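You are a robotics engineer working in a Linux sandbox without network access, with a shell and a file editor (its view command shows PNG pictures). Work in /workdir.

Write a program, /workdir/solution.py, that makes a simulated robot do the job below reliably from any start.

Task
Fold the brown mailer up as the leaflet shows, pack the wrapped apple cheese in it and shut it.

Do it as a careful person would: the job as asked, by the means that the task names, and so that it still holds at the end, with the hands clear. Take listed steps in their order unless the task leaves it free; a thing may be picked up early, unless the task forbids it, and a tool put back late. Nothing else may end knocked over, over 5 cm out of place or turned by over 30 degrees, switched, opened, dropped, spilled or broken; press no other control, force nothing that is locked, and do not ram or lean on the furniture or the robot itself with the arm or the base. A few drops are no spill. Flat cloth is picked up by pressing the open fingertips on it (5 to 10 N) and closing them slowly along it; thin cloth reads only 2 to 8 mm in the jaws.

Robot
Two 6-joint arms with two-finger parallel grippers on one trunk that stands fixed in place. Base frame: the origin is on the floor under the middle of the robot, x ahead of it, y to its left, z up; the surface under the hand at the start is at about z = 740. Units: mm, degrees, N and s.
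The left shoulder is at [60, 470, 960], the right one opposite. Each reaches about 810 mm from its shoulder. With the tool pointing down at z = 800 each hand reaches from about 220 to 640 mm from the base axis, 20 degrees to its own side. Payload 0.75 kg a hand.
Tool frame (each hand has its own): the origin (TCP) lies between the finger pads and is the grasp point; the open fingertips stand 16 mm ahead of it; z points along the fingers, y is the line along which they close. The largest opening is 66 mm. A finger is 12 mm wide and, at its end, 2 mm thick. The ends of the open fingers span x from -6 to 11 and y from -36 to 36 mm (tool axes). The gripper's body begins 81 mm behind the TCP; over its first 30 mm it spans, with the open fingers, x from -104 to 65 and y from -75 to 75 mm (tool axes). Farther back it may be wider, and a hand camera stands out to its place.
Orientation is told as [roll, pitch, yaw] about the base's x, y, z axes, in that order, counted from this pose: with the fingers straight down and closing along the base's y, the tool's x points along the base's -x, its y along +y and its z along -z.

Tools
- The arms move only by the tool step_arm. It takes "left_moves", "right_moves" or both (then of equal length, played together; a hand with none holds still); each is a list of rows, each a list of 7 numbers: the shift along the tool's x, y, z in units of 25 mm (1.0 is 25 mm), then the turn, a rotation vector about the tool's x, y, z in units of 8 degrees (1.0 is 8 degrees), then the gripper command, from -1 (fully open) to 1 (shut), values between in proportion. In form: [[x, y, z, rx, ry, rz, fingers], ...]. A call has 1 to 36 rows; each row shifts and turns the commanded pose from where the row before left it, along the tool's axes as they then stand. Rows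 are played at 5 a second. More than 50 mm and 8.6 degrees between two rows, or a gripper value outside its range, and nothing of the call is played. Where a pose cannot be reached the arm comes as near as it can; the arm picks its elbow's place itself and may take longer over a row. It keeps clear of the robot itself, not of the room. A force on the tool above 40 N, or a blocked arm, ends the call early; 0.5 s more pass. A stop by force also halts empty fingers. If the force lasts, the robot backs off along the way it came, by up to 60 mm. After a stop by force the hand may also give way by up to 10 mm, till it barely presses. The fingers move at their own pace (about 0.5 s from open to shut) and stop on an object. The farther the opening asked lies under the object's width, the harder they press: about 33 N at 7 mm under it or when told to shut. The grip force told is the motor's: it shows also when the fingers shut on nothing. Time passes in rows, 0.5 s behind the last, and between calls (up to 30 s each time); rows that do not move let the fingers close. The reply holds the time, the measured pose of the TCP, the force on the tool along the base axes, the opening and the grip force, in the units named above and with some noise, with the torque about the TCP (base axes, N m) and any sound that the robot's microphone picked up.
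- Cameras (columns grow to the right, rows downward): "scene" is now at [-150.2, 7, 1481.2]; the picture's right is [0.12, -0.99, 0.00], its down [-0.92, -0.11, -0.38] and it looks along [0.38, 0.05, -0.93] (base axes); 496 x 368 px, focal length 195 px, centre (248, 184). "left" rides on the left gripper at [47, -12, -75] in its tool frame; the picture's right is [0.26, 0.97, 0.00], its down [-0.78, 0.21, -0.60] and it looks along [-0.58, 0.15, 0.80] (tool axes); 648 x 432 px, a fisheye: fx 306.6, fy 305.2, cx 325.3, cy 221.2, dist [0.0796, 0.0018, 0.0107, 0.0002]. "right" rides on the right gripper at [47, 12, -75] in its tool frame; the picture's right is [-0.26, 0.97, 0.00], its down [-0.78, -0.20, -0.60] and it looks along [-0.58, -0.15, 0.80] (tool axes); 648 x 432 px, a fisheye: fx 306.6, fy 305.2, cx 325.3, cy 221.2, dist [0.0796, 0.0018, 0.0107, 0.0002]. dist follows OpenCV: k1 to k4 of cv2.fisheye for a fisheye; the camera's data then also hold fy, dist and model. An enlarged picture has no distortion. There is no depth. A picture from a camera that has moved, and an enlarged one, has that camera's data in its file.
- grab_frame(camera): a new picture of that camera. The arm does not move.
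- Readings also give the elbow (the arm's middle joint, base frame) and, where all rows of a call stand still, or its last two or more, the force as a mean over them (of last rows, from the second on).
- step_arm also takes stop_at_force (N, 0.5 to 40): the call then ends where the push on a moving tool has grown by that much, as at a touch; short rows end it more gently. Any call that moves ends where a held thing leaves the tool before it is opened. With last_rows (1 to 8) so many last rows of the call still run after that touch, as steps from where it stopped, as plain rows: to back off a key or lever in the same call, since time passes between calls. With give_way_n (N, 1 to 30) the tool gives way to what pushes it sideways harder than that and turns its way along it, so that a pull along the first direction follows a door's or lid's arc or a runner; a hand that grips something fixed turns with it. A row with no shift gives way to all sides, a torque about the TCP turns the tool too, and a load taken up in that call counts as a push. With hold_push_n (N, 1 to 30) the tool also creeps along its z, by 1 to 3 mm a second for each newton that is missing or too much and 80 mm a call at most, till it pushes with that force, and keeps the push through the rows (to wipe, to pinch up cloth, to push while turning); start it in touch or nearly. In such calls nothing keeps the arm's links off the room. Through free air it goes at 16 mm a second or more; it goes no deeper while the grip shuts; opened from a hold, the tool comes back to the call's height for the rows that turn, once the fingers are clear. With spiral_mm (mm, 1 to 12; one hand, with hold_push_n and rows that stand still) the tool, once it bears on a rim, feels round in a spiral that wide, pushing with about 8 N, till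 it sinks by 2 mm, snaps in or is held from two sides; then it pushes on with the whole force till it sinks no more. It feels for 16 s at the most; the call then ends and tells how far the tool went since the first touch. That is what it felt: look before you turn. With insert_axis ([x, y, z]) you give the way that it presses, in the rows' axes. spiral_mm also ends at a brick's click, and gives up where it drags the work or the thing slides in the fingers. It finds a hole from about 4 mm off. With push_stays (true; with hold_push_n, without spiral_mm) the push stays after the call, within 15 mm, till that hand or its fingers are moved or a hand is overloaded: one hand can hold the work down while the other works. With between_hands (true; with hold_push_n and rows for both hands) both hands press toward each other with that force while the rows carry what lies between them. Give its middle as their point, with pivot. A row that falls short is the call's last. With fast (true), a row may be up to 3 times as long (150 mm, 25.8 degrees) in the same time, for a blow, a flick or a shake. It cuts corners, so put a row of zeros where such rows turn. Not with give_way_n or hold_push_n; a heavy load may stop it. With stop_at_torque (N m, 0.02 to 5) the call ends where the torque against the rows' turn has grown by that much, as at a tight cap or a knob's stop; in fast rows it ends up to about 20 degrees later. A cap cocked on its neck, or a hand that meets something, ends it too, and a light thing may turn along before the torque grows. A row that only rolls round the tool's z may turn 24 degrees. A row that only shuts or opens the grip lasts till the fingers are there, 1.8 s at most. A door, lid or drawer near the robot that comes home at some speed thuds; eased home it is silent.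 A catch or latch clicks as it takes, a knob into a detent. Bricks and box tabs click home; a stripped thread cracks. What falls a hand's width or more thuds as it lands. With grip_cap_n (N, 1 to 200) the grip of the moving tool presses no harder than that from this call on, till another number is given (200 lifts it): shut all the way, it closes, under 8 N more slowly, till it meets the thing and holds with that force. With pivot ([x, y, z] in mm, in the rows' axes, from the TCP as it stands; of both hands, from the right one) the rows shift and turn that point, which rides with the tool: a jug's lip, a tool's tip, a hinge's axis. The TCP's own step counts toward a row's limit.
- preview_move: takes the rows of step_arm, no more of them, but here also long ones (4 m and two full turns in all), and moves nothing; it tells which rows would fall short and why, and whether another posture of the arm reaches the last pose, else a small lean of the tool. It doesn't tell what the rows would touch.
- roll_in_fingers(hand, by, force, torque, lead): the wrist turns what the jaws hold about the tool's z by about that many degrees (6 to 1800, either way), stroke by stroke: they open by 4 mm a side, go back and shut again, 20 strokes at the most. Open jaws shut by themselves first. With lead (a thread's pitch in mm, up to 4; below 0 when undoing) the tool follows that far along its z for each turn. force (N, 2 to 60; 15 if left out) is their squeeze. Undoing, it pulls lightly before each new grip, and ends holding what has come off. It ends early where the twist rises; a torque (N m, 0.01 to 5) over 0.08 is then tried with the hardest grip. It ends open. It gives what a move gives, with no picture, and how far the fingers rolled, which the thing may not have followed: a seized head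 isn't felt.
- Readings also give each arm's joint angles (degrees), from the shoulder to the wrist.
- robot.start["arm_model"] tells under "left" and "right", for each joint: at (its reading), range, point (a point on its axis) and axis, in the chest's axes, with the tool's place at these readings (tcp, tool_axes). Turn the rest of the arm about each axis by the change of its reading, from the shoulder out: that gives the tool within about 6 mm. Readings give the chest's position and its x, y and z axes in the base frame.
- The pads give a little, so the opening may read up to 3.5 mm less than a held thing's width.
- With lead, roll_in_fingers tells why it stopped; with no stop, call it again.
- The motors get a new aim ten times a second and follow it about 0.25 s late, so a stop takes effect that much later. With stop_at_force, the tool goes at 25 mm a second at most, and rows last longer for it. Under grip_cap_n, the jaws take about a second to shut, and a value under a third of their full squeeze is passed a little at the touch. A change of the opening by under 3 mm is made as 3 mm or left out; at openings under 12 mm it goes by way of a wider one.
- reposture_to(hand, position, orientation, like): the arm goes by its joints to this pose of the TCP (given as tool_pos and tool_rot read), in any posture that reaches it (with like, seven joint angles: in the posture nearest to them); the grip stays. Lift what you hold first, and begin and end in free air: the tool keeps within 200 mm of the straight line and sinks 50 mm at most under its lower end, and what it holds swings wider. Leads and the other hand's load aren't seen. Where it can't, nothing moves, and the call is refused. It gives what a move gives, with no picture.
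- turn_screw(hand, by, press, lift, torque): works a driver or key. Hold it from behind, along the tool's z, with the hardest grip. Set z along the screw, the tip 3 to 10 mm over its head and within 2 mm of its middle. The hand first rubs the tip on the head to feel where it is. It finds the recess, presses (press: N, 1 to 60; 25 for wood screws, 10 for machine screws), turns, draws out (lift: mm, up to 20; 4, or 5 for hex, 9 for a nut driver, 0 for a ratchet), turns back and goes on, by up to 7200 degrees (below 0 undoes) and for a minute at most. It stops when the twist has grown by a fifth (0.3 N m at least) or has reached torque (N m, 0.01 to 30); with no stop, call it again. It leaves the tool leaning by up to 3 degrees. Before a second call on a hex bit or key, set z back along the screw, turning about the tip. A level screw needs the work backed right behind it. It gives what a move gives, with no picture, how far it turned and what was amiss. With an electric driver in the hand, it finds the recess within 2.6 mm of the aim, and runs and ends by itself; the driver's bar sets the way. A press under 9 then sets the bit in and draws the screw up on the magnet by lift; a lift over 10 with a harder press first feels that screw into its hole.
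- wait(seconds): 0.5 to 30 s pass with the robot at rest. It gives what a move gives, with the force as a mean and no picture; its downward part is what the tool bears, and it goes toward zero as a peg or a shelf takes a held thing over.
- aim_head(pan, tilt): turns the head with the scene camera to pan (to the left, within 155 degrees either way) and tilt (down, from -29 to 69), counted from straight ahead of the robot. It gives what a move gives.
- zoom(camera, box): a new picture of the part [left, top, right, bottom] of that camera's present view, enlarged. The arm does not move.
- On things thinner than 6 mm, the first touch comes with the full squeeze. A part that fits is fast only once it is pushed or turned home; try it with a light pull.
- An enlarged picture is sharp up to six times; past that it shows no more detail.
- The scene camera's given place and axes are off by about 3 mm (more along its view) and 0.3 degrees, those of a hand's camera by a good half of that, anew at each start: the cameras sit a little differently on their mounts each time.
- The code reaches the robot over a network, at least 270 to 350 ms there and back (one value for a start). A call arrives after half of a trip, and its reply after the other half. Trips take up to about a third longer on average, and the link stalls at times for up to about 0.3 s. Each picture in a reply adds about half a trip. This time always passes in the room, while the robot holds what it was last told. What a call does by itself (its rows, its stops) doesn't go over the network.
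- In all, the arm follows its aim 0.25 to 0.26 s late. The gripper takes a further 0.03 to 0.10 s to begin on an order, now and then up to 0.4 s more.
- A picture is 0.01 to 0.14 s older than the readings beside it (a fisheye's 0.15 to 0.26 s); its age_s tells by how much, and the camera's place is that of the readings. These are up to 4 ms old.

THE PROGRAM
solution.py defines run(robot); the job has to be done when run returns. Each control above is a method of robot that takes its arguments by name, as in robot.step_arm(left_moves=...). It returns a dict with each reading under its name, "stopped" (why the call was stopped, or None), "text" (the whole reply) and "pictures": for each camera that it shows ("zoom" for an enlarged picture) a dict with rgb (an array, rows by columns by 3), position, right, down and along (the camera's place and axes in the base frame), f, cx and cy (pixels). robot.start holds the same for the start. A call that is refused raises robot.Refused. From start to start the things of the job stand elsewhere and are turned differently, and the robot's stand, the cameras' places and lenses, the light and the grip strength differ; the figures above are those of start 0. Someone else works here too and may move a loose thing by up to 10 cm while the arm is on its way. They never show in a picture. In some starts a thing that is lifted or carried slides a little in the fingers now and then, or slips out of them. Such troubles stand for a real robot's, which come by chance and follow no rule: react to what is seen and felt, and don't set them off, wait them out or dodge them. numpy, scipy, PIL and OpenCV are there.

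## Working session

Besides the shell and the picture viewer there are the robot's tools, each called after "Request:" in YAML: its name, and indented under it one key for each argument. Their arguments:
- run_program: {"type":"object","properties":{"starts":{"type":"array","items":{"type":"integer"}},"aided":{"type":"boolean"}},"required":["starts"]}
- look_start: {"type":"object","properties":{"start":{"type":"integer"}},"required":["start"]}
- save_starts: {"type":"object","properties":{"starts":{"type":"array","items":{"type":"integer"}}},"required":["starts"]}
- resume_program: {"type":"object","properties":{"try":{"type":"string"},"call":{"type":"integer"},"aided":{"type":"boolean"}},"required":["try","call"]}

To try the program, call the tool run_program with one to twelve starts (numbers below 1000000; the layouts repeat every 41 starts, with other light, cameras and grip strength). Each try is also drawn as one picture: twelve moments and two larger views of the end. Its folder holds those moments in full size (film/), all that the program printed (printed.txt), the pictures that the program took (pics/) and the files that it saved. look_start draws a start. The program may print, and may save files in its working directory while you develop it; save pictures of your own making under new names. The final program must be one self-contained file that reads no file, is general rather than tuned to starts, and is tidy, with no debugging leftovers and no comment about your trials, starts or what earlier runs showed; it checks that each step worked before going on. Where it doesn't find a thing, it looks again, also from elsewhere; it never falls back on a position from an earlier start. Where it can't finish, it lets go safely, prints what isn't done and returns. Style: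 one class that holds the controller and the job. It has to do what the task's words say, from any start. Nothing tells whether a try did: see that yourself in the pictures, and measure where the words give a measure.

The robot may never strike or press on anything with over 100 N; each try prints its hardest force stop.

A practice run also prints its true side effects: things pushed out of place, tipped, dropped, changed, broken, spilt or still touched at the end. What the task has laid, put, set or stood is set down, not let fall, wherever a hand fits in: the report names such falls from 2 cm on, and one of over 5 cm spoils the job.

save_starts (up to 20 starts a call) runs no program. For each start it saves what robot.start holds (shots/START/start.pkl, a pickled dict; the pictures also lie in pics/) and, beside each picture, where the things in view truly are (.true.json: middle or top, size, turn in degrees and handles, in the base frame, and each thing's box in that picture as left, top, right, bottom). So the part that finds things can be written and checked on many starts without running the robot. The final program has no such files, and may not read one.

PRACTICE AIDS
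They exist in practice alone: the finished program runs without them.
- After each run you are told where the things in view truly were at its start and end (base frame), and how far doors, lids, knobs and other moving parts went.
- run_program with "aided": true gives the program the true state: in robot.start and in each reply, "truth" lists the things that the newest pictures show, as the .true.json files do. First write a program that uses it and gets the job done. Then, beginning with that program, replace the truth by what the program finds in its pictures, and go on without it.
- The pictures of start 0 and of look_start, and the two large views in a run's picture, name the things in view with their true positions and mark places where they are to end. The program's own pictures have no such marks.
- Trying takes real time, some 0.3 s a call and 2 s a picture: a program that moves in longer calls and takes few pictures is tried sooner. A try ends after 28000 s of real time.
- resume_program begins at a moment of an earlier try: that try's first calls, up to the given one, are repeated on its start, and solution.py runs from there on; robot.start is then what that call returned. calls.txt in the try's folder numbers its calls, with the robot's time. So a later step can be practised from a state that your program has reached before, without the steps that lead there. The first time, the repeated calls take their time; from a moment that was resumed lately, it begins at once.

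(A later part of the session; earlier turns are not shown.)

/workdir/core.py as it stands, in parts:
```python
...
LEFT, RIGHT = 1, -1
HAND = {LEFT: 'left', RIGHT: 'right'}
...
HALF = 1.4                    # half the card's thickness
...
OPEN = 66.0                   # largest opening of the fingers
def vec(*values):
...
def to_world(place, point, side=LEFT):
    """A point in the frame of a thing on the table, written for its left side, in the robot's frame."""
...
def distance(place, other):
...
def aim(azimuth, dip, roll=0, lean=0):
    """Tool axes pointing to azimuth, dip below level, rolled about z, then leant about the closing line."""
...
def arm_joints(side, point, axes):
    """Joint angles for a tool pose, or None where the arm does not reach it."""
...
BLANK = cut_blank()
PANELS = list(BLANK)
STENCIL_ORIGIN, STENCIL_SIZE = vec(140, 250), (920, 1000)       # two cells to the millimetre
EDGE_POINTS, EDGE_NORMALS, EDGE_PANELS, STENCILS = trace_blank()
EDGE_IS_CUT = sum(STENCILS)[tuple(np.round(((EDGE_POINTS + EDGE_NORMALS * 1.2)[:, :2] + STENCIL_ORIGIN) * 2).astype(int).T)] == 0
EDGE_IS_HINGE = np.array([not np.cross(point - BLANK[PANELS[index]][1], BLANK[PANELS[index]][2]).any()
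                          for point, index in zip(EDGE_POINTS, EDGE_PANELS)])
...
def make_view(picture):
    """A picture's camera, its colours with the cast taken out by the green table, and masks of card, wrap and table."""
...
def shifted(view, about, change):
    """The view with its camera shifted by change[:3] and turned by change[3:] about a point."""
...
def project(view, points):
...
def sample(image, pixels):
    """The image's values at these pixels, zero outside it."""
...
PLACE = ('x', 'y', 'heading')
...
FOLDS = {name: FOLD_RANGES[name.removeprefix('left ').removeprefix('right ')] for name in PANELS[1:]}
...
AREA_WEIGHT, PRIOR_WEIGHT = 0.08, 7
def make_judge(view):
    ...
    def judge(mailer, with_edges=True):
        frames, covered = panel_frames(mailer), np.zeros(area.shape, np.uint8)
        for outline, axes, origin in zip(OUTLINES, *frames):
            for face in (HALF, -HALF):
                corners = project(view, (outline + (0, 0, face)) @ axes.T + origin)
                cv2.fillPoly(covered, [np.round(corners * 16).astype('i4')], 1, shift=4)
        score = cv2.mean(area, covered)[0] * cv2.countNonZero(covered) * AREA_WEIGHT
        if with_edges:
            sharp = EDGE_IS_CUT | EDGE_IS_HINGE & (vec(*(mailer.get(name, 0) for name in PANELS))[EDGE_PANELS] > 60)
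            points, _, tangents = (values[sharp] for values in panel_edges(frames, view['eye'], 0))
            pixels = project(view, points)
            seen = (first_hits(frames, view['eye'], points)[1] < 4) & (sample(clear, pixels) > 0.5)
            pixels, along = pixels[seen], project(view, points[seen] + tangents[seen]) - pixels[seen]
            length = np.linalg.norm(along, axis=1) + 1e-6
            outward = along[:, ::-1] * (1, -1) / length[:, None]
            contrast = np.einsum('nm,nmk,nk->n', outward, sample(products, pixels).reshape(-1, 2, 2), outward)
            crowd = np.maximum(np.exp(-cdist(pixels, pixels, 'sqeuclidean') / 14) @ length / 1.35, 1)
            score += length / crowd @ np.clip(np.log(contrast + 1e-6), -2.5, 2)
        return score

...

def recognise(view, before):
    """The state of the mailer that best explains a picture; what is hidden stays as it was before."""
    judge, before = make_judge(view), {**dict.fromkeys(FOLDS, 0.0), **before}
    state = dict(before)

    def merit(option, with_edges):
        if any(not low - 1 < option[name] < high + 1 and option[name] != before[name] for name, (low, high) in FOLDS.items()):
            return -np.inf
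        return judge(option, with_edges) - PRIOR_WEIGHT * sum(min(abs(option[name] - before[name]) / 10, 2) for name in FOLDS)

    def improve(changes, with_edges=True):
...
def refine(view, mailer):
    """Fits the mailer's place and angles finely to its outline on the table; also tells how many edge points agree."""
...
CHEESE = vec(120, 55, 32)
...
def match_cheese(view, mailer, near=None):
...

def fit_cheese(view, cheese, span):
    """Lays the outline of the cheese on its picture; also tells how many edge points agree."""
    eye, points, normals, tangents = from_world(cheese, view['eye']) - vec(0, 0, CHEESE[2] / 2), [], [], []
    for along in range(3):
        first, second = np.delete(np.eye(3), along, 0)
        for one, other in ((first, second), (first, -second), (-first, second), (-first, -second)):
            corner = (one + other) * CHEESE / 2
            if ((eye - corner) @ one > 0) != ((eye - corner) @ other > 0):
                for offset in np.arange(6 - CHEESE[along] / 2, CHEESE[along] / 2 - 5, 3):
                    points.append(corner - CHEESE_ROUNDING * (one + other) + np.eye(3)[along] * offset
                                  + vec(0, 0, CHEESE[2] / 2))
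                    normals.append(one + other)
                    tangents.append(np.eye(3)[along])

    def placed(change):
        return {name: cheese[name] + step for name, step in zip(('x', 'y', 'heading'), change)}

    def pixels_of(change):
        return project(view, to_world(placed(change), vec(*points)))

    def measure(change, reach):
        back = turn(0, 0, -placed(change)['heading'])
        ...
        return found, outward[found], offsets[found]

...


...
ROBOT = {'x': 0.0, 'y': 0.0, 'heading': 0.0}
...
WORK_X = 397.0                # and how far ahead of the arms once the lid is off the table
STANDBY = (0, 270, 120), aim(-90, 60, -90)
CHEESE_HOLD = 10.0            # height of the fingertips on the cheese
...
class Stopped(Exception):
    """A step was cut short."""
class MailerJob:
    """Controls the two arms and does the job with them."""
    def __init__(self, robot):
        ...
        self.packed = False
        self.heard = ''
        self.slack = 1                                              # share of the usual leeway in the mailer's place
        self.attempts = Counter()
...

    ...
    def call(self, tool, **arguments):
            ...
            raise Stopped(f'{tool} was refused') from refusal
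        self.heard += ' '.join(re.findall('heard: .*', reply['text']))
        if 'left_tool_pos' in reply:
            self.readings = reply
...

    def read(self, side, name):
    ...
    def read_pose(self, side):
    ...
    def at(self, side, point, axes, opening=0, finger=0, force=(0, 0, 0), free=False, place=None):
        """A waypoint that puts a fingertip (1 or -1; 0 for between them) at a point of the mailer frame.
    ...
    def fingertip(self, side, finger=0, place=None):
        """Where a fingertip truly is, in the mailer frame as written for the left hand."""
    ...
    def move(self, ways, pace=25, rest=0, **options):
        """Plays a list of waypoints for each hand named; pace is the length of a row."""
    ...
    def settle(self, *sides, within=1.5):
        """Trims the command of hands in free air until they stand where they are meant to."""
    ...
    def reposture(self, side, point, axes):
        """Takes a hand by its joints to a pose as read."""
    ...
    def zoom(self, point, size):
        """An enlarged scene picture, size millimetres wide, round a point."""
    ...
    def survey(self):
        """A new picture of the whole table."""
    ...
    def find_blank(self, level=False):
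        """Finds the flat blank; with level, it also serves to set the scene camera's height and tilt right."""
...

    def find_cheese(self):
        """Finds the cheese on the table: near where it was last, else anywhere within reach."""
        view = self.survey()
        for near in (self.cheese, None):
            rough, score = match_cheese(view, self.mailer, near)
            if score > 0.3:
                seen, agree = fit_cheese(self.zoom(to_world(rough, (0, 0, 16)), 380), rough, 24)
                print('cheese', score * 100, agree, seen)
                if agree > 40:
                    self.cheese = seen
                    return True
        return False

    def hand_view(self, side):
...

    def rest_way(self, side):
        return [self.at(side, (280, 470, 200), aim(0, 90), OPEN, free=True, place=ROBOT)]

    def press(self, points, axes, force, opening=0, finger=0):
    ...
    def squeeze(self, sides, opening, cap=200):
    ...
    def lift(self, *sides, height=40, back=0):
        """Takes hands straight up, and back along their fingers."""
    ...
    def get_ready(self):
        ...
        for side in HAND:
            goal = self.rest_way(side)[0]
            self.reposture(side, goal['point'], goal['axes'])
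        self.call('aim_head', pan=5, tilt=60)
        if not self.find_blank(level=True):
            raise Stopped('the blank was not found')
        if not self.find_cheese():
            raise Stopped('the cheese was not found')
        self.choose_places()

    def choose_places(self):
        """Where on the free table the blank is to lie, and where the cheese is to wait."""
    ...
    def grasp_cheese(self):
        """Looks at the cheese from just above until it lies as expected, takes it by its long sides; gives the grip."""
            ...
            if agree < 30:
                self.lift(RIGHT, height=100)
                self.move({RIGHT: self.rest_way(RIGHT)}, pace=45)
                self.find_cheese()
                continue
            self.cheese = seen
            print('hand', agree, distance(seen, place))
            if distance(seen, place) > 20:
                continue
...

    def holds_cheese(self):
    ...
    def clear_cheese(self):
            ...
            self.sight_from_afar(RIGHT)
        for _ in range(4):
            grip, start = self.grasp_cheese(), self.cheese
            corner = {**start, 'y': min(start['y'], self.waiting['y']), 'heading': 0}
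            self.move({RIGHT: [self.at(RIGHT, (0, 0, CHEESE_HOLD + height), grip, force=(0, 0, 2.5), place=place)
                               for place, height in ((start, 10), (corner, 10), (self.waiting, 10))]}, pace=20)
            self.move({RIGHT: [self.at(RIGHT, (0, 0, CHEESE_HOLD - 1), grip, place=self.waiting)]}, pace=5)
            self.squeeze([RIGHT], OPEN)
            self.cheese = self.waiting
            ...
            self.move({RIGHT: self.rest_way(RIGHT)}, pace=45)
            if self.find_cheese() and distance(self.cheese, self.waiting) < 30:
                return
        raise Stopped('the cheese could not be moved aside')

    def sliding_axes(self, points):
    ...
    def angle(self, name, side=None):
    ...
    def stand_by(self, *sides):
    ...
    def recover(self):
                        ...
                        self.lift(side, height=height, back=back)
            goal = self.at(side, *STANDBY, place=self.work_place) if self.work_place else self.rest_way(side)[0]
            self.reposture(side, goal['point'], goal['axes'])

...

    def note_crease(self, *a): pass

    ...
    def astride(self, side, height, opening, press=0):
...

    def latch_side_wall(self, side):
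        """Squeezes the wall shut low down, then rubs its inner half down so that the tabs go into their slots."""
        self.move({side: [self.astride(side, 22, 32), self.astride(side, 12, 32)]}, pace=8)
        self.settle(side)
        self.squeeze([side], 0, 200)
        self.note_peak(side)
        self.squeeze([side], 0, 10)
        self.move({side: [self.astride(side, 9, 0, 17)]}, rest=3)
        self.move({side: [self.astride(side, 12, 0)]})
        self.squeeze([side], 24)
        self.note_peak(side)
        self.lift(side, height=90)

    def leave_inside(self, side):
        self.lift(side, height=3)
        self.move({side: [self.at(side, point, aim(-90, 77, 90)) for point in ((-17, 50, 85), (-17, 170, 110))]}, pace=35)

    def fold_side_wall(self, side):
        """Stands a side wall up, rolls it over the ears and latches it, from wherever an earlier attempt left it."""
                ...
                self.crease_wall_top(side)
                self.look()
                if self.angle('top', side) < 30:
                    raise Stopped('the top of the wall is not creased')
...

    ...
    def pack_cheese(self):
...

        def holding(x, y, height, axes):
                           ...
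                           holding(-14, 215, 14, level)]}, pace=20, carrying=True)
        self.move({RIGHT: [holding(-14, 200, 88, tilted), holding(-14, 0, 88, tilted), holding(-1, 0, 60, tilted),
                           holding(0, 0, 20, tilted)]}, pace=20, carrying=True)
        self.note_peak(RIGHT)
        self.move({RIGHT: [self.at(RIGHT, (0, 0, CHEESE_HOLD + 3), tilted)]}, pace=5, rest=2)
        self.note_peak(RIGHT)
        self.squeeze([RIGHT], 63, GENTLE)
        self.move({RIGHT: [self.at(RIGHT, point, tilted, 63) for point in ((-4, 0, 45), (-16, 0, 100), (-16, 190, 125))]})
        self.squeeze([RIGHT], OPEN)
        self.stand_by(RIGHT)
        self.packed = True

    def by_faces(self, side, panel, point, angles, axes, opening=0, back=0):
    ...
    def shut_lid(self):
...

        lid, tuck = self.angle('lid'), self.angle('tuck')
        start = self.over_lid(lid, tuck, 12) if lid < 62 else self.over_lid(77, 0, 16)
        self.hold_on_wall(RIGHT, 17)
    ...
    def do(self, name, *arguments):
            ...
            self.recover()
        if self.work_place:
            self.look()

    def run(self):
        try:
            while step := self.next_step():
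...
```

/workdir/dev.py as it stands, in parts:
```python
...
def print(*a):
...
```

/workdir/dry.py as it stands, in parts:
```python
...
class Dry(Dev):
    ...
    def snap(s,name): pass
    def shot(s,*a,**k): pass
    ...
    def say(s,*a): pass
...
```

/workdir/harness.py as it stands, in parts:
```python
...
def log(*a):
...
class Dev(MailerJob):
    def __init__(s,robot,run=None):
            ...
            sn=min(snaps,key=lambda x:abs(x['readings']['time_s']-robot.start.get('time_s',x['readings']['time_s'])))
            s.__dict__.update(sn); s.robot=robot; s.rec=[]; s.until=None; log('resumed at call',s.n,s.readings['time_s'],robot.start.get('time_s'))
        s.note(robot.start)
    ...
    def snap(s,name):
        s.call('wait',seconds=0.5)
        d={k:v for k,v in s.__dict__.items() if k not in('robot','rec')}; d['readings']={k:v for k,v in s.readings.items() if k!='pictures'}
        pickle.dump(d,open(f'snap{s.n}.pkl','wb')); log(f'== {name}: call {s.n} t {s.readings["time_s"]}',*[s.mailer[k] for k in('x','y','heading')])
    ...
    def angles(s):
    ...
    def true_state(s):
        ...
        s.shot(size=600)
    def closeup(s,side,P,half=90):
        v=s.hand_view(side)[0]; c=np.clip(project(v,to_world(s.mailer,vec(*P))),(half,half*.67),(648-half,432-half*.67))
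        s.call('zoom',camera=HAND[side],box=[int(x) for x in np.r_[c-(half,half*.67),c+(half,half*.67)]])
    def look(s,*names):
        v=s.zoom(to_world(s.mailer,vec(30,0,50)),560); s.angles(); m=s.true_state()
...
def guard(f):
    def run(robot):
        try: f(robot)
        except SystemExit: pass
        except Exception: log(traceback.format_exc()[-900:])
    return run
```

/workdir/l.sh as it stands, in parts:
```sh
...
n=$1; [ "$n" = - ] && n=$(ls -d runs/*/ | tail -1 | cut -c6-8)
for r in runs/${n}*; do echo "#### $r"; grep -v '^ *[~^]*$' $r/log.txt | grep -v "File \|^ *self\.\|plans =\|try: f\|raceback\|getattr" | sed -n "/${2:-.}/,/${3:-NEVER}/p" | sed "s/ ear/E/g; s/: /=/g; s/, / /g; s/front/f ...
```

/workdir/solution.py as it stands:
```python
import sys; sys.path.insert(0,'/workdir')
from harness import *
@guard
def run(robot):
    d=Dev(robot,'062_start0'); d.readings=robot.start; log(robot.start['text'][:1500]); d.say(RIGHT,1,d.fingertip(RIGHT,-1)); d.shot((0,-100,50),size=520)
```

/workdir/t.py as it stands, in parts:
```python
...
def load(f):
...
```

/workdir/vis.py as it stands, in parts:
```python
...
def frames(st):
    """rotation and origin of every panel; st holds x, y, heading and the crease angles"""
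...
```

View /workdir/pics/a.png

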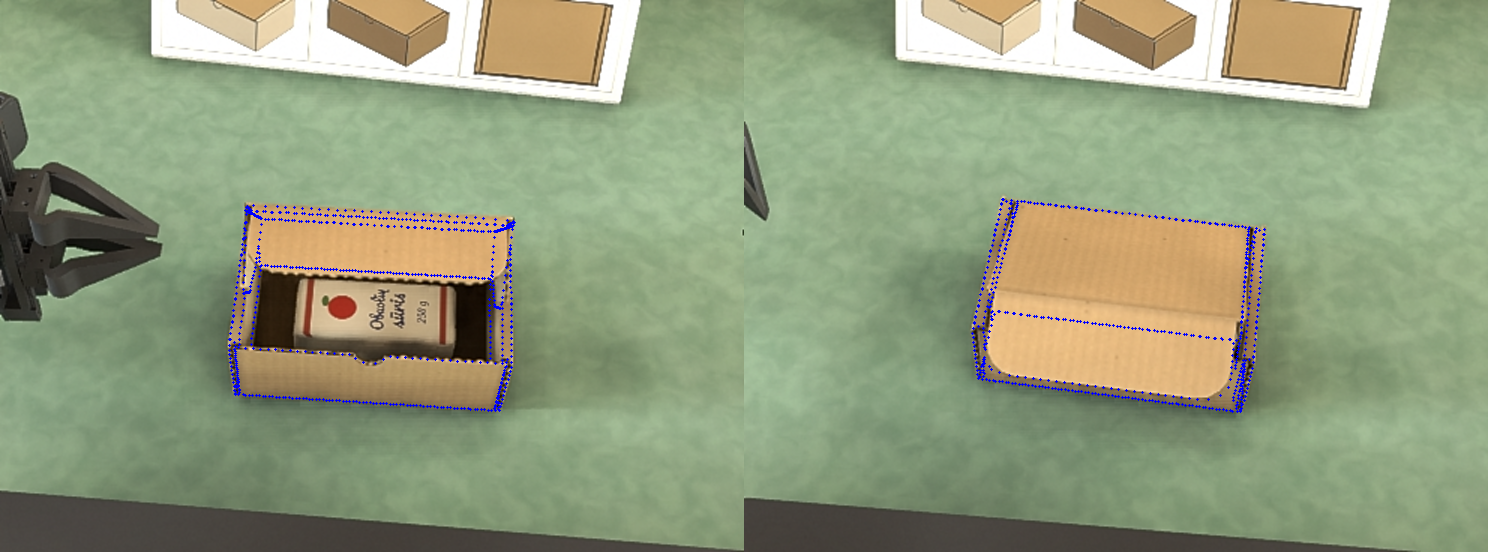

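```bash
cd /workdir && cp core.py core_before_look.py && python3 - <<'E'
s=open('core.py').read()
def rep(a,b,n=1):
    global s
    assert s.count(a)==n,(s.count(a),a)
    s=s.replace(a,b)
rep("""            sharp = EDGE_IS_CUT | EDGE_IS_HINGE & (vec(*(mailer.get(name, 0) for name in PANELS))[EDGE_PANELS] > 60)
""","""            outside = ((view['eye'] - frames[1]) * frames[0][:, :, 2]).sum(1) < 0
            ridge = (vec(*(mailer.get(name, 0) for name in PANELS)) > 60) & (outside | outside[PARENTS])
            sharp = EDGE_IS_CUT | EDGE_IS_HINGE & ridge[EDGE_PANELS]
""")
rep("""PANELS = list(BLANK)
""","""PANELS = list(BLANK)
PARENTS = [PANELS.index(panel[0] or 'base') for panel in BLANK.values()]
""")
rep('''def recognise(view, before):
    """The state of the mailer that best explains a picture; what is hidden stays as it was before."""''',
'''def recognise(view, before, free=FOLDS):
    """The state of the mailer that best explains a picture; folds that are hidden or not free stay as before."""''')
rep("""        if any(not low - 1 < option[name] < high + 1 and option[name] != before[name] for name, (low, high) in FOLDS.items()):
            return -np.inf
        return judge(option, with_edges) - PRIOR_WEIGHT * sum(min(abs(option[name] - before[name]) / 10, 2) for name in FOLDS)
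""","""        changed = [name for name in FOLDS if option[name] != before[name]]
        if not all(name in free and FOLDS[name][0] - 1 < option[name] < FOLDS[name][1] + 1 for name in changed):
            return -np.inf
        return judge(option, with_edges) - PRIOR_WEIGHT * sum(
            min(np.sqrt(abs(option[name] - before[name]) / 10), 2) for name in changed)
""")
open('core.py','w').write(s)
E
export OMP_NUM_THREADS=1; time python3 lk.py '062_*/look*,054*/look*,060*/look*'; grep -h 'heard\|click' runs/062_start0/log.txt | cut -c1-150
```

```text
054s39:431 2073 0.85 tuck=48>84
054s39:449 2138 0.96 f=91>120 lid=71>80 tuck=39>-0
060s0:197 5048 0.31 f=0>116 b=31>79 LbE=22>-6 Lout=0>40 LW=0>36 RfE=0>10 RbE=0>-12 Rout=-0>48 Rin=17>2 RW=0>51 x=382>319
060s0:263 7477 0.82 LbE=91>100
060s12:188 4886 0.29 f=0>116 b=31>80 LbE=22>-8 Lout=-0>47 Lin=20>3 LW=0>38 RfE=0>11 RbE=0>-20 Rout=-0>44 RW=0>50 x=382>319
060s29:143 6126 0.76 y=37>32
060s29:160 6163 0.75 y=37>32
060s29:185 6912 0.64 y=40>35
060s29:200 5034 0.33 f=0>114 b=31>83 LfE=0>9 LbE=21>-16 Lout=-0>45 Lin=17>3 LW=0>48 RbE=0>-18 Rout=-0>47 Rin=17>0 RW=0>48 x=380>320
060s29:252 7225 0.9 y=16>11
062s0:470 1817 0.84 RW=86>98
062s0:481 1882 0.88 tuck=48>60
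062s12:321 5369 0.79 lid=33>24
062s12:341 2044 0.19 f=66>129 b=80>89 lid=44>32 LfE=-10>60 LbE=-20>-12 Lout=-0>41 Lin=18>0 LW=-1>-10 RfE=-10>36 Rout=0>42 RW=4>-11 x=479>422
062s12:361 3971 0.9 b=100>90 lid=51>90 tuck=2>98 LW=1>84 RW=41>80
062s12:383 3297 0.28 f=22>44 b=133>84 lid=47>57 tuck=-1>58 LbE=-45>27 LW=1>16 RfE=-2>30 RbE=-45>8 Rout=0>40 Rin=18>7 RW=16>99 x=439>407 y=34>23 heading=2>-3
062s12:402 4238 0.94 b=132>109 lid=49>36 tuck=-1>53
062s12:421 3488 0.5 f=22>89 b=133>90 lid=47>38 LbE=-45>16 Lout=0>21 LW=12>21 RfE=-2>10 RbE=-45>-5 Rout=0>28 RW=16>30 x=444>399 y=39>31
062s12:437 4205 0.94 b=131>109 lid=52>37 tuck=-1>57
062s29:412 5291 0.63 f=61>70 RbE=-0>-9 x=367>375
79 looks 20 flagged; time 3.9 5.4 [0.19 0.33 0.64 0.73 0.79]
f 0.1/7.0 b 0.2/9.8 lid 0.1/5.0 tuck -0.0/4.3 fE 0.1/1.5 bE 0.2/3.7 out 0.5/1.4 top -0.1/1.3 in -0.2/2.6 W -0.0/6.2 x -0.6/1.9 y 0.2/3.8 heading -0.1/0.5
   ! 380 ['heard: click, click']
== fold_side_wall heard: click, click: call 387 t 768.2 404.9 10.9 -1.0
   ! 476 ['heard: click, click']
== crease_tuck heard: click, click: call 482 t 976.7 402.4 11.6 -1.6
real	2m37.109s
user	5m7.882s
sys	0m0.310s
```

```bash
cd /workdir && python3 - <<'E'
import pickle,glob
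from core import *
from PIL import Image
# cheese-in-box cue on the pictures after packing
for f in sorted(glob.glob('runs/062_start0/look4*.pkl')+glob.glob('runs/05[0-4]_start39/look*.pkl')):
    pic,err,prev,true=pickle.load(open(f,'rb'))[:4]; v=shifted(make_view(pic),*err)
    if true.get('left outer',0)<80: continue
    g=np.stack(np.meshgrid(np.linspace(-10,24,12),np.linspace(-50,50,30),[35.]),-1).reshape(-1,3)
    px=project(v,to_world(true,g)); b=sample(v['brown'],px)/np.median(v['brown'][v['card']>0]); l=sample(v['light'],px)/np.median(v['light'][v['card']>0])
    print(f[5:],round(true['lid']),np.percentile(b,[10,25,50,75]).round(2),np.percentile(l,[10,25,50,75]).round(2))
E
grep -n -A14 '>> pack_cheese' runs/062_start0/log.txt | cut -c1-170; grep -n -B2 -A22 '>> fold_side_wall 1' runs/062_start0/log.txt | sed 's/  */ /g' | cut -c1-210 | tail -12
```

```text
051_start39/look380.pkl 0 [1.15 1.16 1.17 1.22] [0.68 0.79 0.92 0.99]
052_start39/look401.pkl -1 [0.02 0.04 0.1  0.2 ] [1.   1.16 1.48 1.56]
052_start39/look419.pkl 18 [0.31 0.36 0.47 0.58] [0.91 1.22 1.56 1.64]
052_start39/look433.pkl 17 [0.28 0.36 0.43 0.57] [1.03 1.24 1.62 1.74]
052_start39/look446.pkl 52 [0.9  0.92 0.94 0.96] [1.25 1.27 1.28 1.29]
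053_start39/look420.pkl 32 [0.44 0.54 0.62 0.67] [0.8  1.14 1.42 1.54]
054_start39/look431.pkl 37 [0.58 0.63 0.67 1.02] [0.56 0.73 1.05 1.13]
054_start39/look449.pkl 71 [0.97 1.06 1.11 1.12] [0.99 1.   1.01 1.03]
054_start39/look452.pkl 71 [0.96 1.06 1.11 1.12] [0.98 1.   1.01 1.03]
062_start0/look430.pkl -1 [0.98 0.99 1.01 1.04] [0.69 0.85 1.05 1.2 ]
062_start0/look456.pkl -2 [0.25 0.36 0.39 0.42] [1.26 1.6  2.21 2.29]
062_start0/look470.pkl 32 [0.36 0.44 0.52 0.59] [0.99 1.58 1.9  2.13]
062_start0/look481.pkl 36 [0.41 0.49 0.54 0.58] [0.7  1.07 1.37 1.54]
141:>> pack_cheese
142-cheese 67.1 74 {'x': 514.0, 'y': -251.2, 'heading': -10.2}
143-hand 47 0.7
144-448 r tip [26.7 -0.7 33.7] err [-0.5  0.5 -0.7] F [0.1 1.8 1. ] w 55.0 [-27.6  -0.4  25. ]
145-   ang 449 {Louter: 90, Ltop: 76, Lfront ear: 90, Linner: 103, Lback ear: 90, front: 88, Rfront ear: 90, Rinner: 99, back: 88, Rtop: 80, Router: 90, Rback ear: 90} [4
146-450 r tip [27.1  1.7 18.1] err [-0.1 -1.8  0.9] F [-5.3 -8.2  6.6] w 55.0 [-27.2   1.8   9.6]
147-   ang 451 {Louter: 90, Ltop: 77, Lfront ear: 90, Linner: 102, Lback ear: 90, front: 88, Rfront ear: 90, Rinner: 99, back: 88, Rtop: 80, Router: 90, Rback ear: 90} [4
148-   ang 456 {Louter: 90, Ltop: 78, Lfront ear: 90, Linner: 101, Lback ear: 90, front: 88, Rfront ear: 90, Rinner: 99, back: 88, Rtop: 81, Router: 90, Rback ear: 90} [3
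149-== pack_cheese : call 457 t 919.9 398.7 10.7 -1.6
150->> fold_wings
151-461 l tip [ 68.3 119.6 141.5] err [-1.2 -1.3 -3.2] F [0.2 1.4 2.1] w 2.0 [ 66.4 119.6 141.6]
152-   ang 462 {Louter: 90, Ltop: 78, Lfront ear: 90, Linner: 101, Lback ear: 90, front: 88, Rfront ear: 90, Rinner: 99, back: 88, Rtop: 81, Router: 90, Rback ear: 90} [3
153-464 l tip [-22.7  87.7  78. ] err [ 0.2 -0.3  1.3] F [-1.   5.4  4.9] w 2.0 [-22.7  85.7  78. ]
154-   ang 465 {Louter: 90, Ltop: 79, Lfront ear: 90, Linner: 100, Lback ear: 90, front: 88, Rfront ear: 90, Rinner: 99, back: 88, Rtop: 81, Llid wing: 89, Router: 90, li
155-   ang 470 {Louter: 90, Ltop: 79, Lfront ear: 90, Linner: 100, Lback ear: 90, front: 88, Rfront ear: 90, Rinner: 99, back: 88, Rtop: 81, Llid wing: 86, Router: 90, li
134- ang 419 {Louter: 89, Ltop: 91, Lfront ear: 90, Linner: 72, Lback ear: 90, front: 88, Rfront ear: 90, Rinner: 99, back: 88, Rtop: 80, Router: 90, Rback ear: 90} [403.0, 9.0, 741.0] -1.0 0
135-421 l tip [-29.8 98.1 10.9] err [ 1.2 1. -1. ] F [0.3 0.8 6.3] w 8.2 [-29.7 89.9 11. ]
136- ang 422 {Louter: 90, Ltop: 71, Lfront ear: 90, Linner: 109, Lback ear: 90, front: 88, Rfront ear: 90, Rinner: 99, back: 88, Rtop: 80, Router: 90, Rback ear: 90} [404.0, 14.0, 742.0] -1.0 0
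137-426 l tip [-30.9 107.2 11.5] err [ 0.4 2.2 -0.5] F [ 4.4 -6.5 -3.6] w 23.8 [-30.7 83.4 11.5]
138- ang 427 {Louter: 90, Ltop: 76, Lfront ear: 90, Linner: 103, Lback ear: 90, front: 88, Rfront ear: 90, Rinner: 99, back: 88, Rtop: 80, Router: 90, Rback ear: 90} [402.0, 16.0, 741.0] -1.0 0
139- ang 430 {Louter: 90, Ltop: 76, Lfront ear: 90, Linner: 103, Lback ear: 90, front: 88, Rfront ear: 90, Rinner: 99, back: 88, Rtop: 80, Router: 90, Rback ear: 90} [402.0, 16.0, 741.0] -1.0 0
140-== fold_side_wall : call 431 t 871.1 403.4 11.3 -1.3
141->> pack_cheese
142-cheese 67.1 74 {'x': 514.0, 'y': -251.2, 'heading': -10.2}
143-hand 47 0.7
144-448 r tip [26.7 -0.7 33.7] err [-0.5 0.5 -0.7] F [0.1 1.8 1. ] w 55.0 [-27.6 -0.4 25. ]
145- ang 449 {Louter: 90, Ltop: 76, Lfront ear: 90, Linner: 103, Lback ear: 90, front: 88, Rfront ear: 90, Rinner: 99, back: 88, Rtop: 80, Router: 90, Rback ear: 90} [402.0, 16.0, 741.0] -1.0 0
```

```bash
cd /workdir && python3 - <<'E'
s=open('core.py').read()
def rep(a,b,n=1):
    global s
    assert s.count(a)==n,(s.count(a),a)
    s=s.replace(a,b)
rep("""        self.heard = ''
""","""        self.clicks = 0                                             # how many clicks have been heard
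""")
rep("""        self.heard += ' '.join(re.findall('heard: .*', reply['text']))
""","""        self.clicks += ' '.join(re.findall('heard: .*', reply['text'])).count('click')
""")
rep('''    def find_cheese(self):
        """Finds the cheese on the table: near where it was last, else anywhere within reach."""
        view = self.survey()
        for near in (self.cheese, None):
            rough, score = match_cheese(view, self.mailer, near)
            if score > 0.3:
                seen, agree = fit_cheese(self.zoom(to_world(rough, (0, 0, 16)), 380), rough, 24)
                print('cheese', score * 100, agree, seen)
                if agree > 40:
                    self.cheese = seen
                    return True
        return False
''','''    def see_cheese(self):
        """Looks for the cheese on the table: near where it was last, else anywhere within reach."""
        view = self.survey()
        for near in (self.cheese, None):
            rough, score = match_cheese(view, self.mailer, near)
            if score > 0.3:
                seen, agree = fit_cheese(self.zoom(to_world(rough, (0, 0, 16)), 380), rough, 24)
                self.note_seen('cheese', score * 100, agree, seen)
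                if agree > 40:
                    self.cheese = seen
                    return True
        return False

    def find_cheese(self):
        """Finds the cheese, if need be with the right hand elsewhere and the head turned to it."""
        if self.see_cheese():
            return
        for point, pan in (((280, 470, 200), -20), ((300, 200, 260), -35), ((200, 560, 260), 25)):
            self.move({RIGHT: [self.at(RIGHT, point, aim(0, 90), OPEN, free=True, place=ROBOT)]}, pace=45)
            self.call('aim_head', pan=pan, tilt=GAZE['tilt'] - 5)
            found = self.see_cheese()
            self.call('aim_head', **GAZE)
            self.survey()
            if found:
                return
        raise Stopped('the cheese was not found')

    def find_mailer(self, free=FOLDS):
        """Finds the part-folded mailer and its angles, searching round its last place; gives the picture."""
        for size in (560, 700):
            view = self.zoom(to_world(self.mailer, vec(30, 0, 50)), size)
            for shift in MAILER_SHIFTS:
                start = {**self.mailer, **{name: self.mailer[name] + step for name, step in zip(PLACE, shift)}}
                seen, agreement = refine(view, recognise(view, start, free))
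                self.note_seen('mailer', agreement * 100)
                if agreement > 0.52:
                    self.mailer = seen
                    return view
        raise Stopped('the mailer was not recognised')

    def look(self):
        """Takes stock of the mailer and, as long as the lid leaves it in view, of the cheese."""
        view = self.find_mailer()
        if self.angle('lid') < 15 and all(map(self.wall_stands, HAND)):
            self.packed = shows_cheese_inside(view, self.mailer)
        if not self.packed:
            self.find_cheese()

    def note_seen(self, *a): pass
''')
rep('''def fit_cheese(view, cheese, span):''','''def shows_cheese_inside(view, mailer):
    """Whether the middle of the box shows wrapping rather than card."""
    points = np.stack(np.meshgrid(np.linspace(-10, 24, 12), np.linspace(-50, 50, 30), CHEESE[2] + 2 * HALF), -1)
    brown = sample(view['brown'], project(view, to_world(mailer, points.reshape(-1, 3))))
    return np.percentile(brown, 35) < 0.7 * np.median(view['brown'][view['card'] > 0])


def fit_cheese(view, cheese, span):''')
rep("""STANDBY = (0, 270""","""GAZE = {'pan': 5, 'tilt': 60}
MAILER_SHIFTS = (0, 0, 0), (45, 0, 0), (-45, 0, 0), (0, 45, 0), (0, -45, 0), (0, 0, 18), (0, 0, -18)
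STANDBY = (0, 270""")
rep("""        self.call('aim_head', pan=5, tilt=60)
        if not self.find_blank(level=True):
            raise Stopped('the blank was not found')
        if not self.find_cheese():
            raise Stopped('the cheese was not found')
        self.choose_places()
""","""        for pan in (GAZE['pan'], 30, -20):
            self.call('aim_head', pan=pan, tilt=GAZE['tilt'])
            if self.find_blank(level=True):
                break
        else:
            raise Stopped('the blank was not found')
        self.find_cheese()
        self.choose_places()
        self.call('aim_head', **GAZE)
""")
rep("""            print('hand', agree, distance(seen, place))
""","""            self.note_seen('hand', agree, distance(seen, place))
""")
rep("""(self.waiting, 10))]}, pace=20)
""","""(self.waiting, 10))]},
                      pace=20, carrying=True)
""")
rep("""            if self.find_cheese() and distance(self.cheese, self.waiting) < 30:
                return
        raise Stopped('the cheese could not be moved aside')
""","XXXX")
a=s.index("        for _ in range(4):\n            grip, start = self.grasp_cheese()"); b=s.index("XXXX")
body=s[a:b].split('\n')[1:]
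s=s[:a]+'\n'.join(l[4:] for l in body)+s[b+4:]
rep("""        if self.work_place:
            self.look()
""","""        if self.work_place:
            self.look()
        elif self.waiting:
            self.find_cheese()
""")
rep('''    def latch_side_wall(self, side):
        """Squeezes the wall shut low down, then rubs its inner half down so that the tabs go into their slots."""
        self.move({side: [self.astride(side, 22, 32), self.astride(side, 12, 32)]}, pace=8)
        self.settle(side)
        self.squeeze([side], 0, 200)
        self.note_peak(side)
        self.squeeze([side], 0, 10)
        self.move({side: [self.astride(side, 9, 0, 17)]}, rest=3)
        self.move({side: [self.astride(side, 12, 0)]})
        self.squeeze([side], 24)
        self.note_peak(side)
        self.lift(side, height=90)
''','''    def latch_side_wall(self, side):
        """Squeezes the wall shut low down, then rubs its inner half down until the tabs click into their slots."""
        clicks = self.clicks
        self.move({side: [self.astride(side, 22, 32)]}, pace=8)
        for height, grip, push in ((12, 10, 17), (16, 10, 21), (20, 14, 23)):
            self.move({side: [self.astride(side, height, 28)]}, pace=8)
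            self.settle(side)
            self.squeeze([side], 0, 200)
            self.note_peak(side)
            self.squeeze([side], 0, grip)
            self.move({side: [self.astride(side, 9, 0, push)]}, rest=3)
            self.move({side: [self.astride(side, self.fingertip(side)[2] + 1, 0)]})
            self.squeeze([side], 24)
            self.note_peak(side)
            if self.clicks > clicks:
                break
        self.lift(side, height=90)
''')
rep("""                self.look()
                if self.angle('top', side) < 30:""","""                self.find_mailer([f'{HAND[side]} {name}' for name in ('outer', 'top', 'inner')])
                if self.angle('top', side) < 30:""")
rep("""        self.move({RIGHT: [holding(-14, 200, 88, tilted), holding(-14, 0, 88, tilted), holding(-1, 0, 60, tilted),
                           holding(0, 0, 20, tilted)]}, pace=20, carrying=True)
        self.note_peak(RIGHT)
""","""        try:
            self.move({RIGHT: [holding(-14, 200, 88, tilted), holding(-14, 0, 88, tilted), holding(-1, 0, 60, tilted),
                               holding(0, 0, 20, tilted)]}, pace=20, carrying=True)
        except Stopped:
            if self.holds_cheese():
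                self.reposture(RIGHT, *self.read_pose(RIGHT))
                self.move({RIGHT: [holding(*self.fingertip(RIGHT)[:2], 100, tilted), holding(-14, 215, 100, tilted),
                                   holding(-14, 215, 2, level)]}, pace=15)
            raise
        self.note_peak(RIGHT)
""")
rep("""        self.stand_by(RIGHT)
        self.packed = True
""","""        self.stand_by(RIGHT)
""")
rep("""        lid, tuck = self.angle('lid'), self.angle('tuck')
        start =""","""        lid, tuck = self.angle('lid'), min(self.angle('tuck'), 48)
        start =""")
s+='''

def run(robot):
    MailerJob(robot).run()
'''
open('core.py','w').write(s)

h=open('harness.py').read()
a=h.index("    def note_crease"); b=h.index("    def closeup")
h=h[:a]+'''    verbose=False
    def note_crease(s,sides,f,shot=False):
        for side in sides: s.say(side,f,s.fingertip(side,-f),s.read(side,'grip_force'))
        if shot and s.verbose: s.shot(size=600)
    def note_peak(s,side=LEFT):
        s.say(side,1,s.fingertip(side,-1))
        if s.verbose: s.shot(size=600)
    def note_seen(s,*a):
        if a[0]=='mailer':
            if a[1]<60: log('  seen',*a)
        elif a[0]=='hand' or a[1]<50 or a[2]<55 or s.cheese is None or distance(a[3],s.cheese)>5: log('  seen',*a)
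'''+h[b:]
a=h.index("    def look(s"); b=h.index("    until=None")
h=h[:a]+'''    def find_mailer(s,*a):
        prev=s.mailer
        try: return super().find_mailer(*a)
        finally:
            if 'base' in s.truth:
                s.angles(); m=s.true_state(); pickle.dump((s.last_zoom,s.scene_error,prev,m),open(f'look{s.n}.pkl','wb'))
                bad={k:f'{m.get(k,0):.0f}>{v:.0f}' for k,v in s.mailer.items() if abs(v-m.get(k,0))>(7 if k in('x','y') else 1.5 if k=='heading' else 7) and not('ear' in k and m.get(k.split()[0]+' outer',0)>84)}
                if bad: log('   MISREAD',s.n,bad)
            else: log('   saw',s.n,{k.replace('left ','L').replace('right ','R'):round(v) for k,v in s.mailer.items() if abs(v)>3}.__repr__().replace("'",''))
    def do(s,name,*a):
        log('>>',name,*a[:1])
        super().do(name,*a); s.snap(name)
        if s.until==name: raise SystemExit
'''+h[b:]
h=h.replace("s.call('wait',seconds=0.5)\n        d=","d=")
open('harness.py','w').write(h)
E
sed -n '/def clear_cheese/,/def sliding_axes/p' core.py; cat dr.py; cat dry.py | head -50
```

```text
    def clear_cheese(self):
        """Moves the cheese, close over the table, to where it is out of the way of the folding."""
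        if not self.sightings[RIGHT]:
            self.sight_from_afar(RIGHT)
        grip, start = self.grasp_cheese(), self.cheese
        corner = {**start, 'y': min(start['y'], self.waiting['y']), 'heading': 0}
        self.move({RIGHT: [self.at(RIGHT, (0, 0, CHEESE_HOLD + height), grip, force=(0, 0, 2.5), place=place)
                           for place, height in ((start, 10), (corner, 10), (self.waiting, 10))]},
                  pace=20, carrying=True)
        self.move({RIGHT: [self.at(RIGHT, (0, 0, CHEESE_HOLD - 1), grip, place=self.waiting)]}, pace=5)
        self.squeeze([RIGHT], OPEN)
        self.cheese = self.waiting
        self.lift(RIGHT, height=70)
        self.move({RIGHT: self.rest_way(RIGHT)}, pace=45)

    def sliding_axes(self, points):
"""dry run of solution.py with clearance report per step; EFFECT gives the angles that each step leaves"""
import sys,dry,harness
from dry import *
import col
EFFECT={'crease_inner_wall':{'{} inner':20},'crease_back_ear':{'left back ear':18},'raise_back_wall':{'back':40,'left back ear':3},'crease_front_wall':{'front':20},'overbend_front_wall':{'front':90},'overbend_back_wall':{'back':90,'lid':2},
'fold_ears':{'front':85,'back':81,'{} front ear':82,'{} back ear':82},'raise_side_wall':{'{} outer':45},'prep':{'{} outer':45},'crease_wall_top':{'{} outer':30,'{} top':55},'roll_side_wall':{'{} outer':90,'{} top':90,'{} inner':90,'{} front ear':90,'{} back ear':90,'front':86,'back':86},'fold_side_wall':{'{} outer':90,'{} top':81,'{} inner':99,'{} front ear':90,'{} back ear':90,'front':88,'back':88},'fold_wings':{'left wing':87,'right wing':87,'lid':32},'crease_tuck':{'tuck':50},'shut_lid':{'lid':91,'tuck':89}}
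d=Dry(39); d.real=d.mailer={'x':float(sys.argv[1]) if len(sys.argv)>1 else 330.,'y':35. if float(sys.argv[1])<340 else 0.,'heading':0.}
if len(sys.argv)>2: d.mailer.update(eval(sys.argv[2]))
for s in HAND:
    w=d.at(s,*STANDBY); d.joints[s]=d.joints_for(s,w['point'],w['axes']); d.command[s]=arm_chain(s,d.joints[s])[:2]
d.cheese=d.realcheese=d.waiting={'x':590,'y':-330,'heading':0}; d.sync()
for h in HAND.values(): d.readings[h+'_grip_force']=0
d.look=lambda *a:d.mailer.update({f'{HAND[d.arg[0]]} outer':30,f'{HAND[d.arg[0]]} top':56}) if d.label=='fold_side_wall' else None; d.note_peak=d.note_crease=lambda *a:None
rd=d.read; d.read=lambda s,n:np.array(60.) if n=='width' and d.opening[s]==0 and d.label.startswith(('crease_i','crease_f','crease_w'+'i','pack')) else rd(s,n)
REC=[]; import os; MARGIN=float(os.environ.get('M',4))
_pf=core.panel_frame
def pf(panel,angles):
    a,o=_pf(panel,angles); LAST.clear(); LAST.update({k:float(v) for k,v in angles.items()}); return a,o
LAST={}; core.panel_frame=pf
_at=d.at
def at(side,*a,**k):
    w=_at(side,*a,**k); REC.append((side,w['point'],w['axes'],dict(LAST))); return w
d.at=at
def st_angles(name,st,m):
    p,R=arm_chain(LEFT,st[LEFT][0])[:2]
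    r=min((r for r in REC if r[0]==LEFT),key=lambda r:np.linalg.norm(r[1]-p)+np.linalg.norm(turn_of(r[2].T@R)))[3]
    if 'left wing' in r: r={**r,'right wing':r['left wing']}
    return r
def step(name,*a):
    REC.clear(); LAST.clear(); d.path=[]; d.label=name; d.arg=a; getattr(d,name)(*a); W={}
    for i,(l,st,m,c) in enumerate(d.path):
        if i%2: continue
        if name in('fold_wings','fold_ears','overbend_front_wall','overbend_back_wall','shut_lid','crease_tuck','raise_back_wall'): m={**m,**st_angles(name,st,m)}
        for k,v in col.clear({s:(*arm_chain(s,q)[:2],60 if w==0 and name.startswith(('crease_i','crease_f','crease_b','pack')) else w) for s,(q,w) in st.items()},m,MARGIN).items(): W.setdefault(k,[]).append((v,i))
    q=np.array([[p[1][s][0] for s in HAND] for p in d.path])
    print(name,a if name!='shift_mailer' else '',len(q),'rows q5min',q[:,:,4].min(0).round(),'|q4,q6|max',abs(q[:,:,3::2]).max((0,1)).round(),'; '.join(f'{a}/{b} {min(v)[0]:.0f}@{v[0][1]}-{v[-1][1]}' for (a,b),v in W.items() if 'fin' not in a or b in('plate','table') or b[1]=='.'))
    d.mailer={**d.mailer,**{k.format(HAND[a[0]] if a and name!='shift_mailer' else ''):v for k,v in EFFECT.get(name,{}).items()}}; d.real=d.mailer
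d.work_place={'x':float(sys.argv[3]) if len(sys.argv)>3 else 397.,'y':0.,'heading':0.}; d.do=step; core.print=print
d.run()
"""offline dry run: ideal arms, no pictures"""
import harness,builtins,pickle,json,types,sys
from harness import *
harness._f.append(sys.stdout); core.print=lambda *a:None
class Dry(Dev):
    def __init__(s,n=39):
        st=pickle.load(open(f'/workdir/shots/{n}/start.pkl','rb')); s.n=0; s.truth={}; s.path=[]; s.label=''
        MailerJob.__init__(s,types.SimpleNamespace(start=st)); s.readings=dict(st)
        th={}
        for c in('scene','left','right'): th.update({t['name']:t for t in json.load(open(f'/workdir/shots/{n}/pics/000_{c}.true.json'))['things']})
        P=lambda t:{'x':t['centre'][0],'y':t['centre'][1],'heading':t['yaw']+90}
        s.real=P(th['brown mailer']); s.realcheese=P(th['wrapped apple cheese']); s.mailer=dict(s.real); s.cheese=dict(s.realcheese)
        for side in HAND: s.joints[side]=s.read_joints(side); s.command[side]=s.read_pose(side)
    def call(s,tool,**a): s.n+=1; s.sync(); return {'stopped':None,'text':''}
    def read(s,side,n): return np.zeros(3) if n=='contact_force' else super().read(side,n)
    def sync(s):
        for side,h in HAND.items():
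            p,R=arm_chain(side,s.joints[side])[:2]
            s.readings.update({h+'_tool_pos':p,h+'_tool_rot':Rotation.from_matrix(R@DOWN).as_euler('xyz',True),h+'_joint angles':np.insert(s.joints[side],2,0),h+'_width':s.opening[side]})
    def reposture(s,side,p,R): super().reposture(side,p,R); s.sync()
    def play(s,plans,rest=0,**o):
        for i in range(max(map(len,plans.values()))):
            s.path.append((s.label,{side:(plans[side][min(i,len(plans[side])-1)][:2] if side in plans else (s.joints[side],s.opening[side])) for side in HAND},dict(s.mailer),dict(s.cheese)))
        return super().play(plans,rest,**o)
    def find_blank(s,level=False): s.mailer=dict(s.real); return True
    def find_cheese(s): s.cheese=dict(s.realcheese); return True
    def sight(s,side): s.sightings[side].append(0); return True
    def hand_view(s,side): return None,None
    def holds_cheese(s): s.realcheese=dict(s.waiting); return True
    def slide(s,points,axes,stations): super().slide(points,axes,stations); s.real={**s.real,**stations[-1]}; s.mailer=dict(s.real)
    def snap(s,name): pass
    def shot(s,*a,**k): pass
    def zoom(s,*a,**k): pass
    def say(s,*a): pass
core.fit_cheese=lambda v,p,span:(p,99)
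if __name__=='__main__':
    import col
    for n in range(41):
        d=Dry(n); c=d.cheese
        d.choose_places=lambda:None; d.get_ready()
        d.waiting={'x':590,'y':max(-330,c['y']-165),'heading':0}
        try:
            for st in('clear_cheese','place_blank','calibrate'): getattr(d,st)()
            q=np.array([[p[1][s][0] for s in HAND] for p in d.path]); X=min(pts[:,0][pts[:,2]<850].min(initial=999) for p in d.path[::3] for s in HAND for pts in col.cloud(s,*arm_chain(s,p[1][s][0])[:2],p[1][s][1]).values()); print(n,*q[:,:,4].min(0).round().astype(int),round(X),end=' | ')
        except Stopped as e: print('\n',n,st,e)
```

```bash
cd /workdir && python3 - <<'E'
s=open('core.py').read()
def rep(a,b,n=1):
    global s
    assert s.count(a)==n,(s.count(a),a)
    s=s.replace(a,b)
rep("""        for point, pan in (((280, 470, 200), -20), ((300, 200, 260), -35), ((200, 560, 260), 25)):
""","""        for point, pan in (((280, 470, 200), -15), ((200, 650, 200), -35), ((330, 250, 260), 25)):
""")
rep("""            self.survey()
            if found:
                return
""","""            self.survey()
            if found:
                return self.move({RIGHT: [self.waiting_pose(RIGHT)]}, pace=45)
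""")
rep("""    def rest_way(self, side):
        return [self.at(side, (280, 470, 200), aim(0, 90), OPEN, free=True, place=ROBOT)]
""","""    def idle(self, side):
        \"\"\"Where a hand waits out of the view: far to the side or, once the folding has begun, beside the mailer.\"\"\"
        if self.work_place:
            return self.at(side, *STANDBY, OPEN, free=True, place=self.work_place)
        return self.at(side, (280, 470, 200), aim(0, 90), OPEN, free=True, place=ROBOT)
""")
s=s.replace("self.waiting_pose(RIGHT)","self.idle(RIGHT)")
rep("goal = self.rest_way(side)[0]\n","goal = self.idle(side)\n")
rep("""            goal = self.at(side, *STANDBY, place=self.work_place) if self.work_place else self.rest_way(side)[0]
""","""            goal = self.idle(side)
""")
rep("""                self.lift(RIGHT, height=100)
                self.move({RIGHT: self.rest_way(RIGHT)}, pace=45)
""","""                self.lift(RIGHT, height=100)
                self.move({RIGHT: [self.idle(RIGHT)]}, pace=45)
""")
rep("self.move({RIGHT: self.rest_way(RIGHT)}, pace=45)","self.move({RIGHT: [self.idle(RIGHT)]}, pace=45)")
open('core.py','w').write(s)
h=open('harness.py').read()
h=h.replace("    def snap(s,name):\n","    def snap(s,name):\n        s.call('wait',seconds=0.5)\n")
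open('harness.py','w').write(h)
d=open('dr.py').read()
d=d.replace("d.look=lambda *a:d.mailer.update","d.find_mailer=lambda *a:d.mailer.update").replace("    d.mailer={**d.mailer,**{k.format","    d.packed|=name=='pack_cheese'\n    d.mailer={**d.mailer,**{k.format")
d=d.replace("'crease_inner_wall':{","'':{},'crease_inner_wall':{")
open('dr.py','w').write(d)
from core import *
for p in ((280,470,200),(200,650,200),(330,250,260)): print(arm_joints(LEFT,vec(p[0],p[1],p[2]+756),aim(0,90)).round())
E
grep -n rest_way core.py; export OMP_NUM_THREADS=1; python3 dr.py 304 {} 400 | cut -c1-170
cat > solution.py <<'E'
import sys; sys.path.insert(0,'/workdir')
from harness import *
@guard
def run(robot): Dev(robot).run()
E
cat > v.sh <<'E'
# compact per-step view: sh v.sh RUN|- [cols]
n=$1; [ "$n" = - ] && n=$(ls -d runs/*/ | tail -1 | cut -c6-8)
for r in runs/${n}*; do echo "#### $r"; python3 - $r/log.txt ${2:-150} <<'P'
import sys,re,ast
prev={}; line=''
for l in open(sys.argv[1]):
    l=l.rstrip()
    if re.match(r'\d+ [lr] tip',l) or re.match(r' *[~^]*$',l): continue
    if l.startswith('>>'): line=l[3:].replace(' -1',' R').replace(' 1',' L')+':'; continue
    m=re.match(r' +(ang|saw) (\d+) (\{.*?\})(.*)',l)
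    if m:
        a={k.strip():int(v) for k,v in re.findall(r'([A-Za-z ]+): (-?\d+)',m[3])}
        ch={k:a.get(k,0) for k in {**prev,**a} if abs(a.get(k,0)-prev.get(k,0))>3}; prev={**prev,**ch}
        sh=lambda k:k.replace(' ear','E').replace('front','f').replace('back','b').replace('inner','in').replace('outer','out').replace('lid wing','W').replace(' flap','')
        line+=' '+' '.join(f'{sh(k)}={v}' for k,v in ch.items())+' |'; continue
    if l.startswith('=='):
        m=re.search(r'call (\d+) t ([\d.]+) (.*)',l); print((line+f' #{m[1]} '+','.join(str(round(float(x))) for x in m[3].split()))[:int(sys.argv[2])*2]); line=''; continue
    l=re.sub(r' +',' ',l).replace('the force on the tool passed its limit','FORCE').replace("'",'')
    l=re.sub(r'\(the readings.*|; the commanded.*|was cut short','',l)
    if 'cheese' in l and 'seen' in l: l=re.sub(r'[{}]|heading: |[xy]: |seen ','',l)
    line+=' '+l.strip()[:int(sys.argv[2])]+';'
print(line)
P
done
E
```

```text
[  0. -23. 133.   0.  70.   0.]
[-52. -21. 132.   0.  69. -52.]
[ 39.  -2. 100.   0.  81.  39.]
crease_inner_wall (-1,) 57 rows q5min [45. 37.] |q4,q6|max [45. 67.] 
crease_inner_wall (1,) 59 rows q5min [31. 39.] |q4,q6|max [45. 68.] 
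crease_back_ear () 43 rows q5min [38. 39.] |q4,q6|max [45. 56.] 
raise_back_wall () 121 rows q5min [42. 19.] |q4,q6|max [107. 154.] l.rail/table -1@46-48; l.d405/left wing 4@78-78
shift_mailer  62 rows q5min [26. 34.] |q4,q6|max [45. 62.] l.d405/lid 4@48-48; l.d405/left wing 1@48-48
crease_front_wall () 71 rows q5min [48. 49.] |q4,q6|max [40. 51.] 
overbend_front_wall () 124 rows q5min [20. 37.] |q4,q6|max [ 53. 118.] 
overbend_back_wall () 124 rows q5min [49. 38.] |q4,q6|max [ 91. 137.] 
fold_ears (1,) 149 rows q5min [17. 32.] |q4,q6|max [138. 113.] l.d405/left wing 2@58-60
fold_ears (-1,) 151 rows q5min [32. 17.] |q4,q6|max [138. 113.] r.d405/right wing 4@60-62
fold_side_wall (-1,) 305 rows q5min [46. 20.] |q4,q6|max [110. 151.] r.rail/right inner 1@232-270
fold_side_wall (1,) 305 rows q5min [20. 46.] |q4,q6|max [110. 151.] l.d405/left wing 4@200-274; l.d405/lid 4@208-274; l.rail/left inner 1@232-270; l.d405/tuck 4@276-276
  seen hand 99 0.0
pack_cheese () 88 rows q5min [49. 37.] |q4,q6|max [40. 67.] r.rail/lid 2@50-58
fold_wings () 85 rows q5min [39. 39.] |q4,q6|max [ 92. 145.] 
crease_tuck () 55 rows q5min [52. 49.] |q4,q6|max [120. 115.] 
shut_lid () 114 rows q5min [41. 36.] |q4,q6|max [144.  99.] 
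The mailer is folded and shut, with the cheese in it.
```

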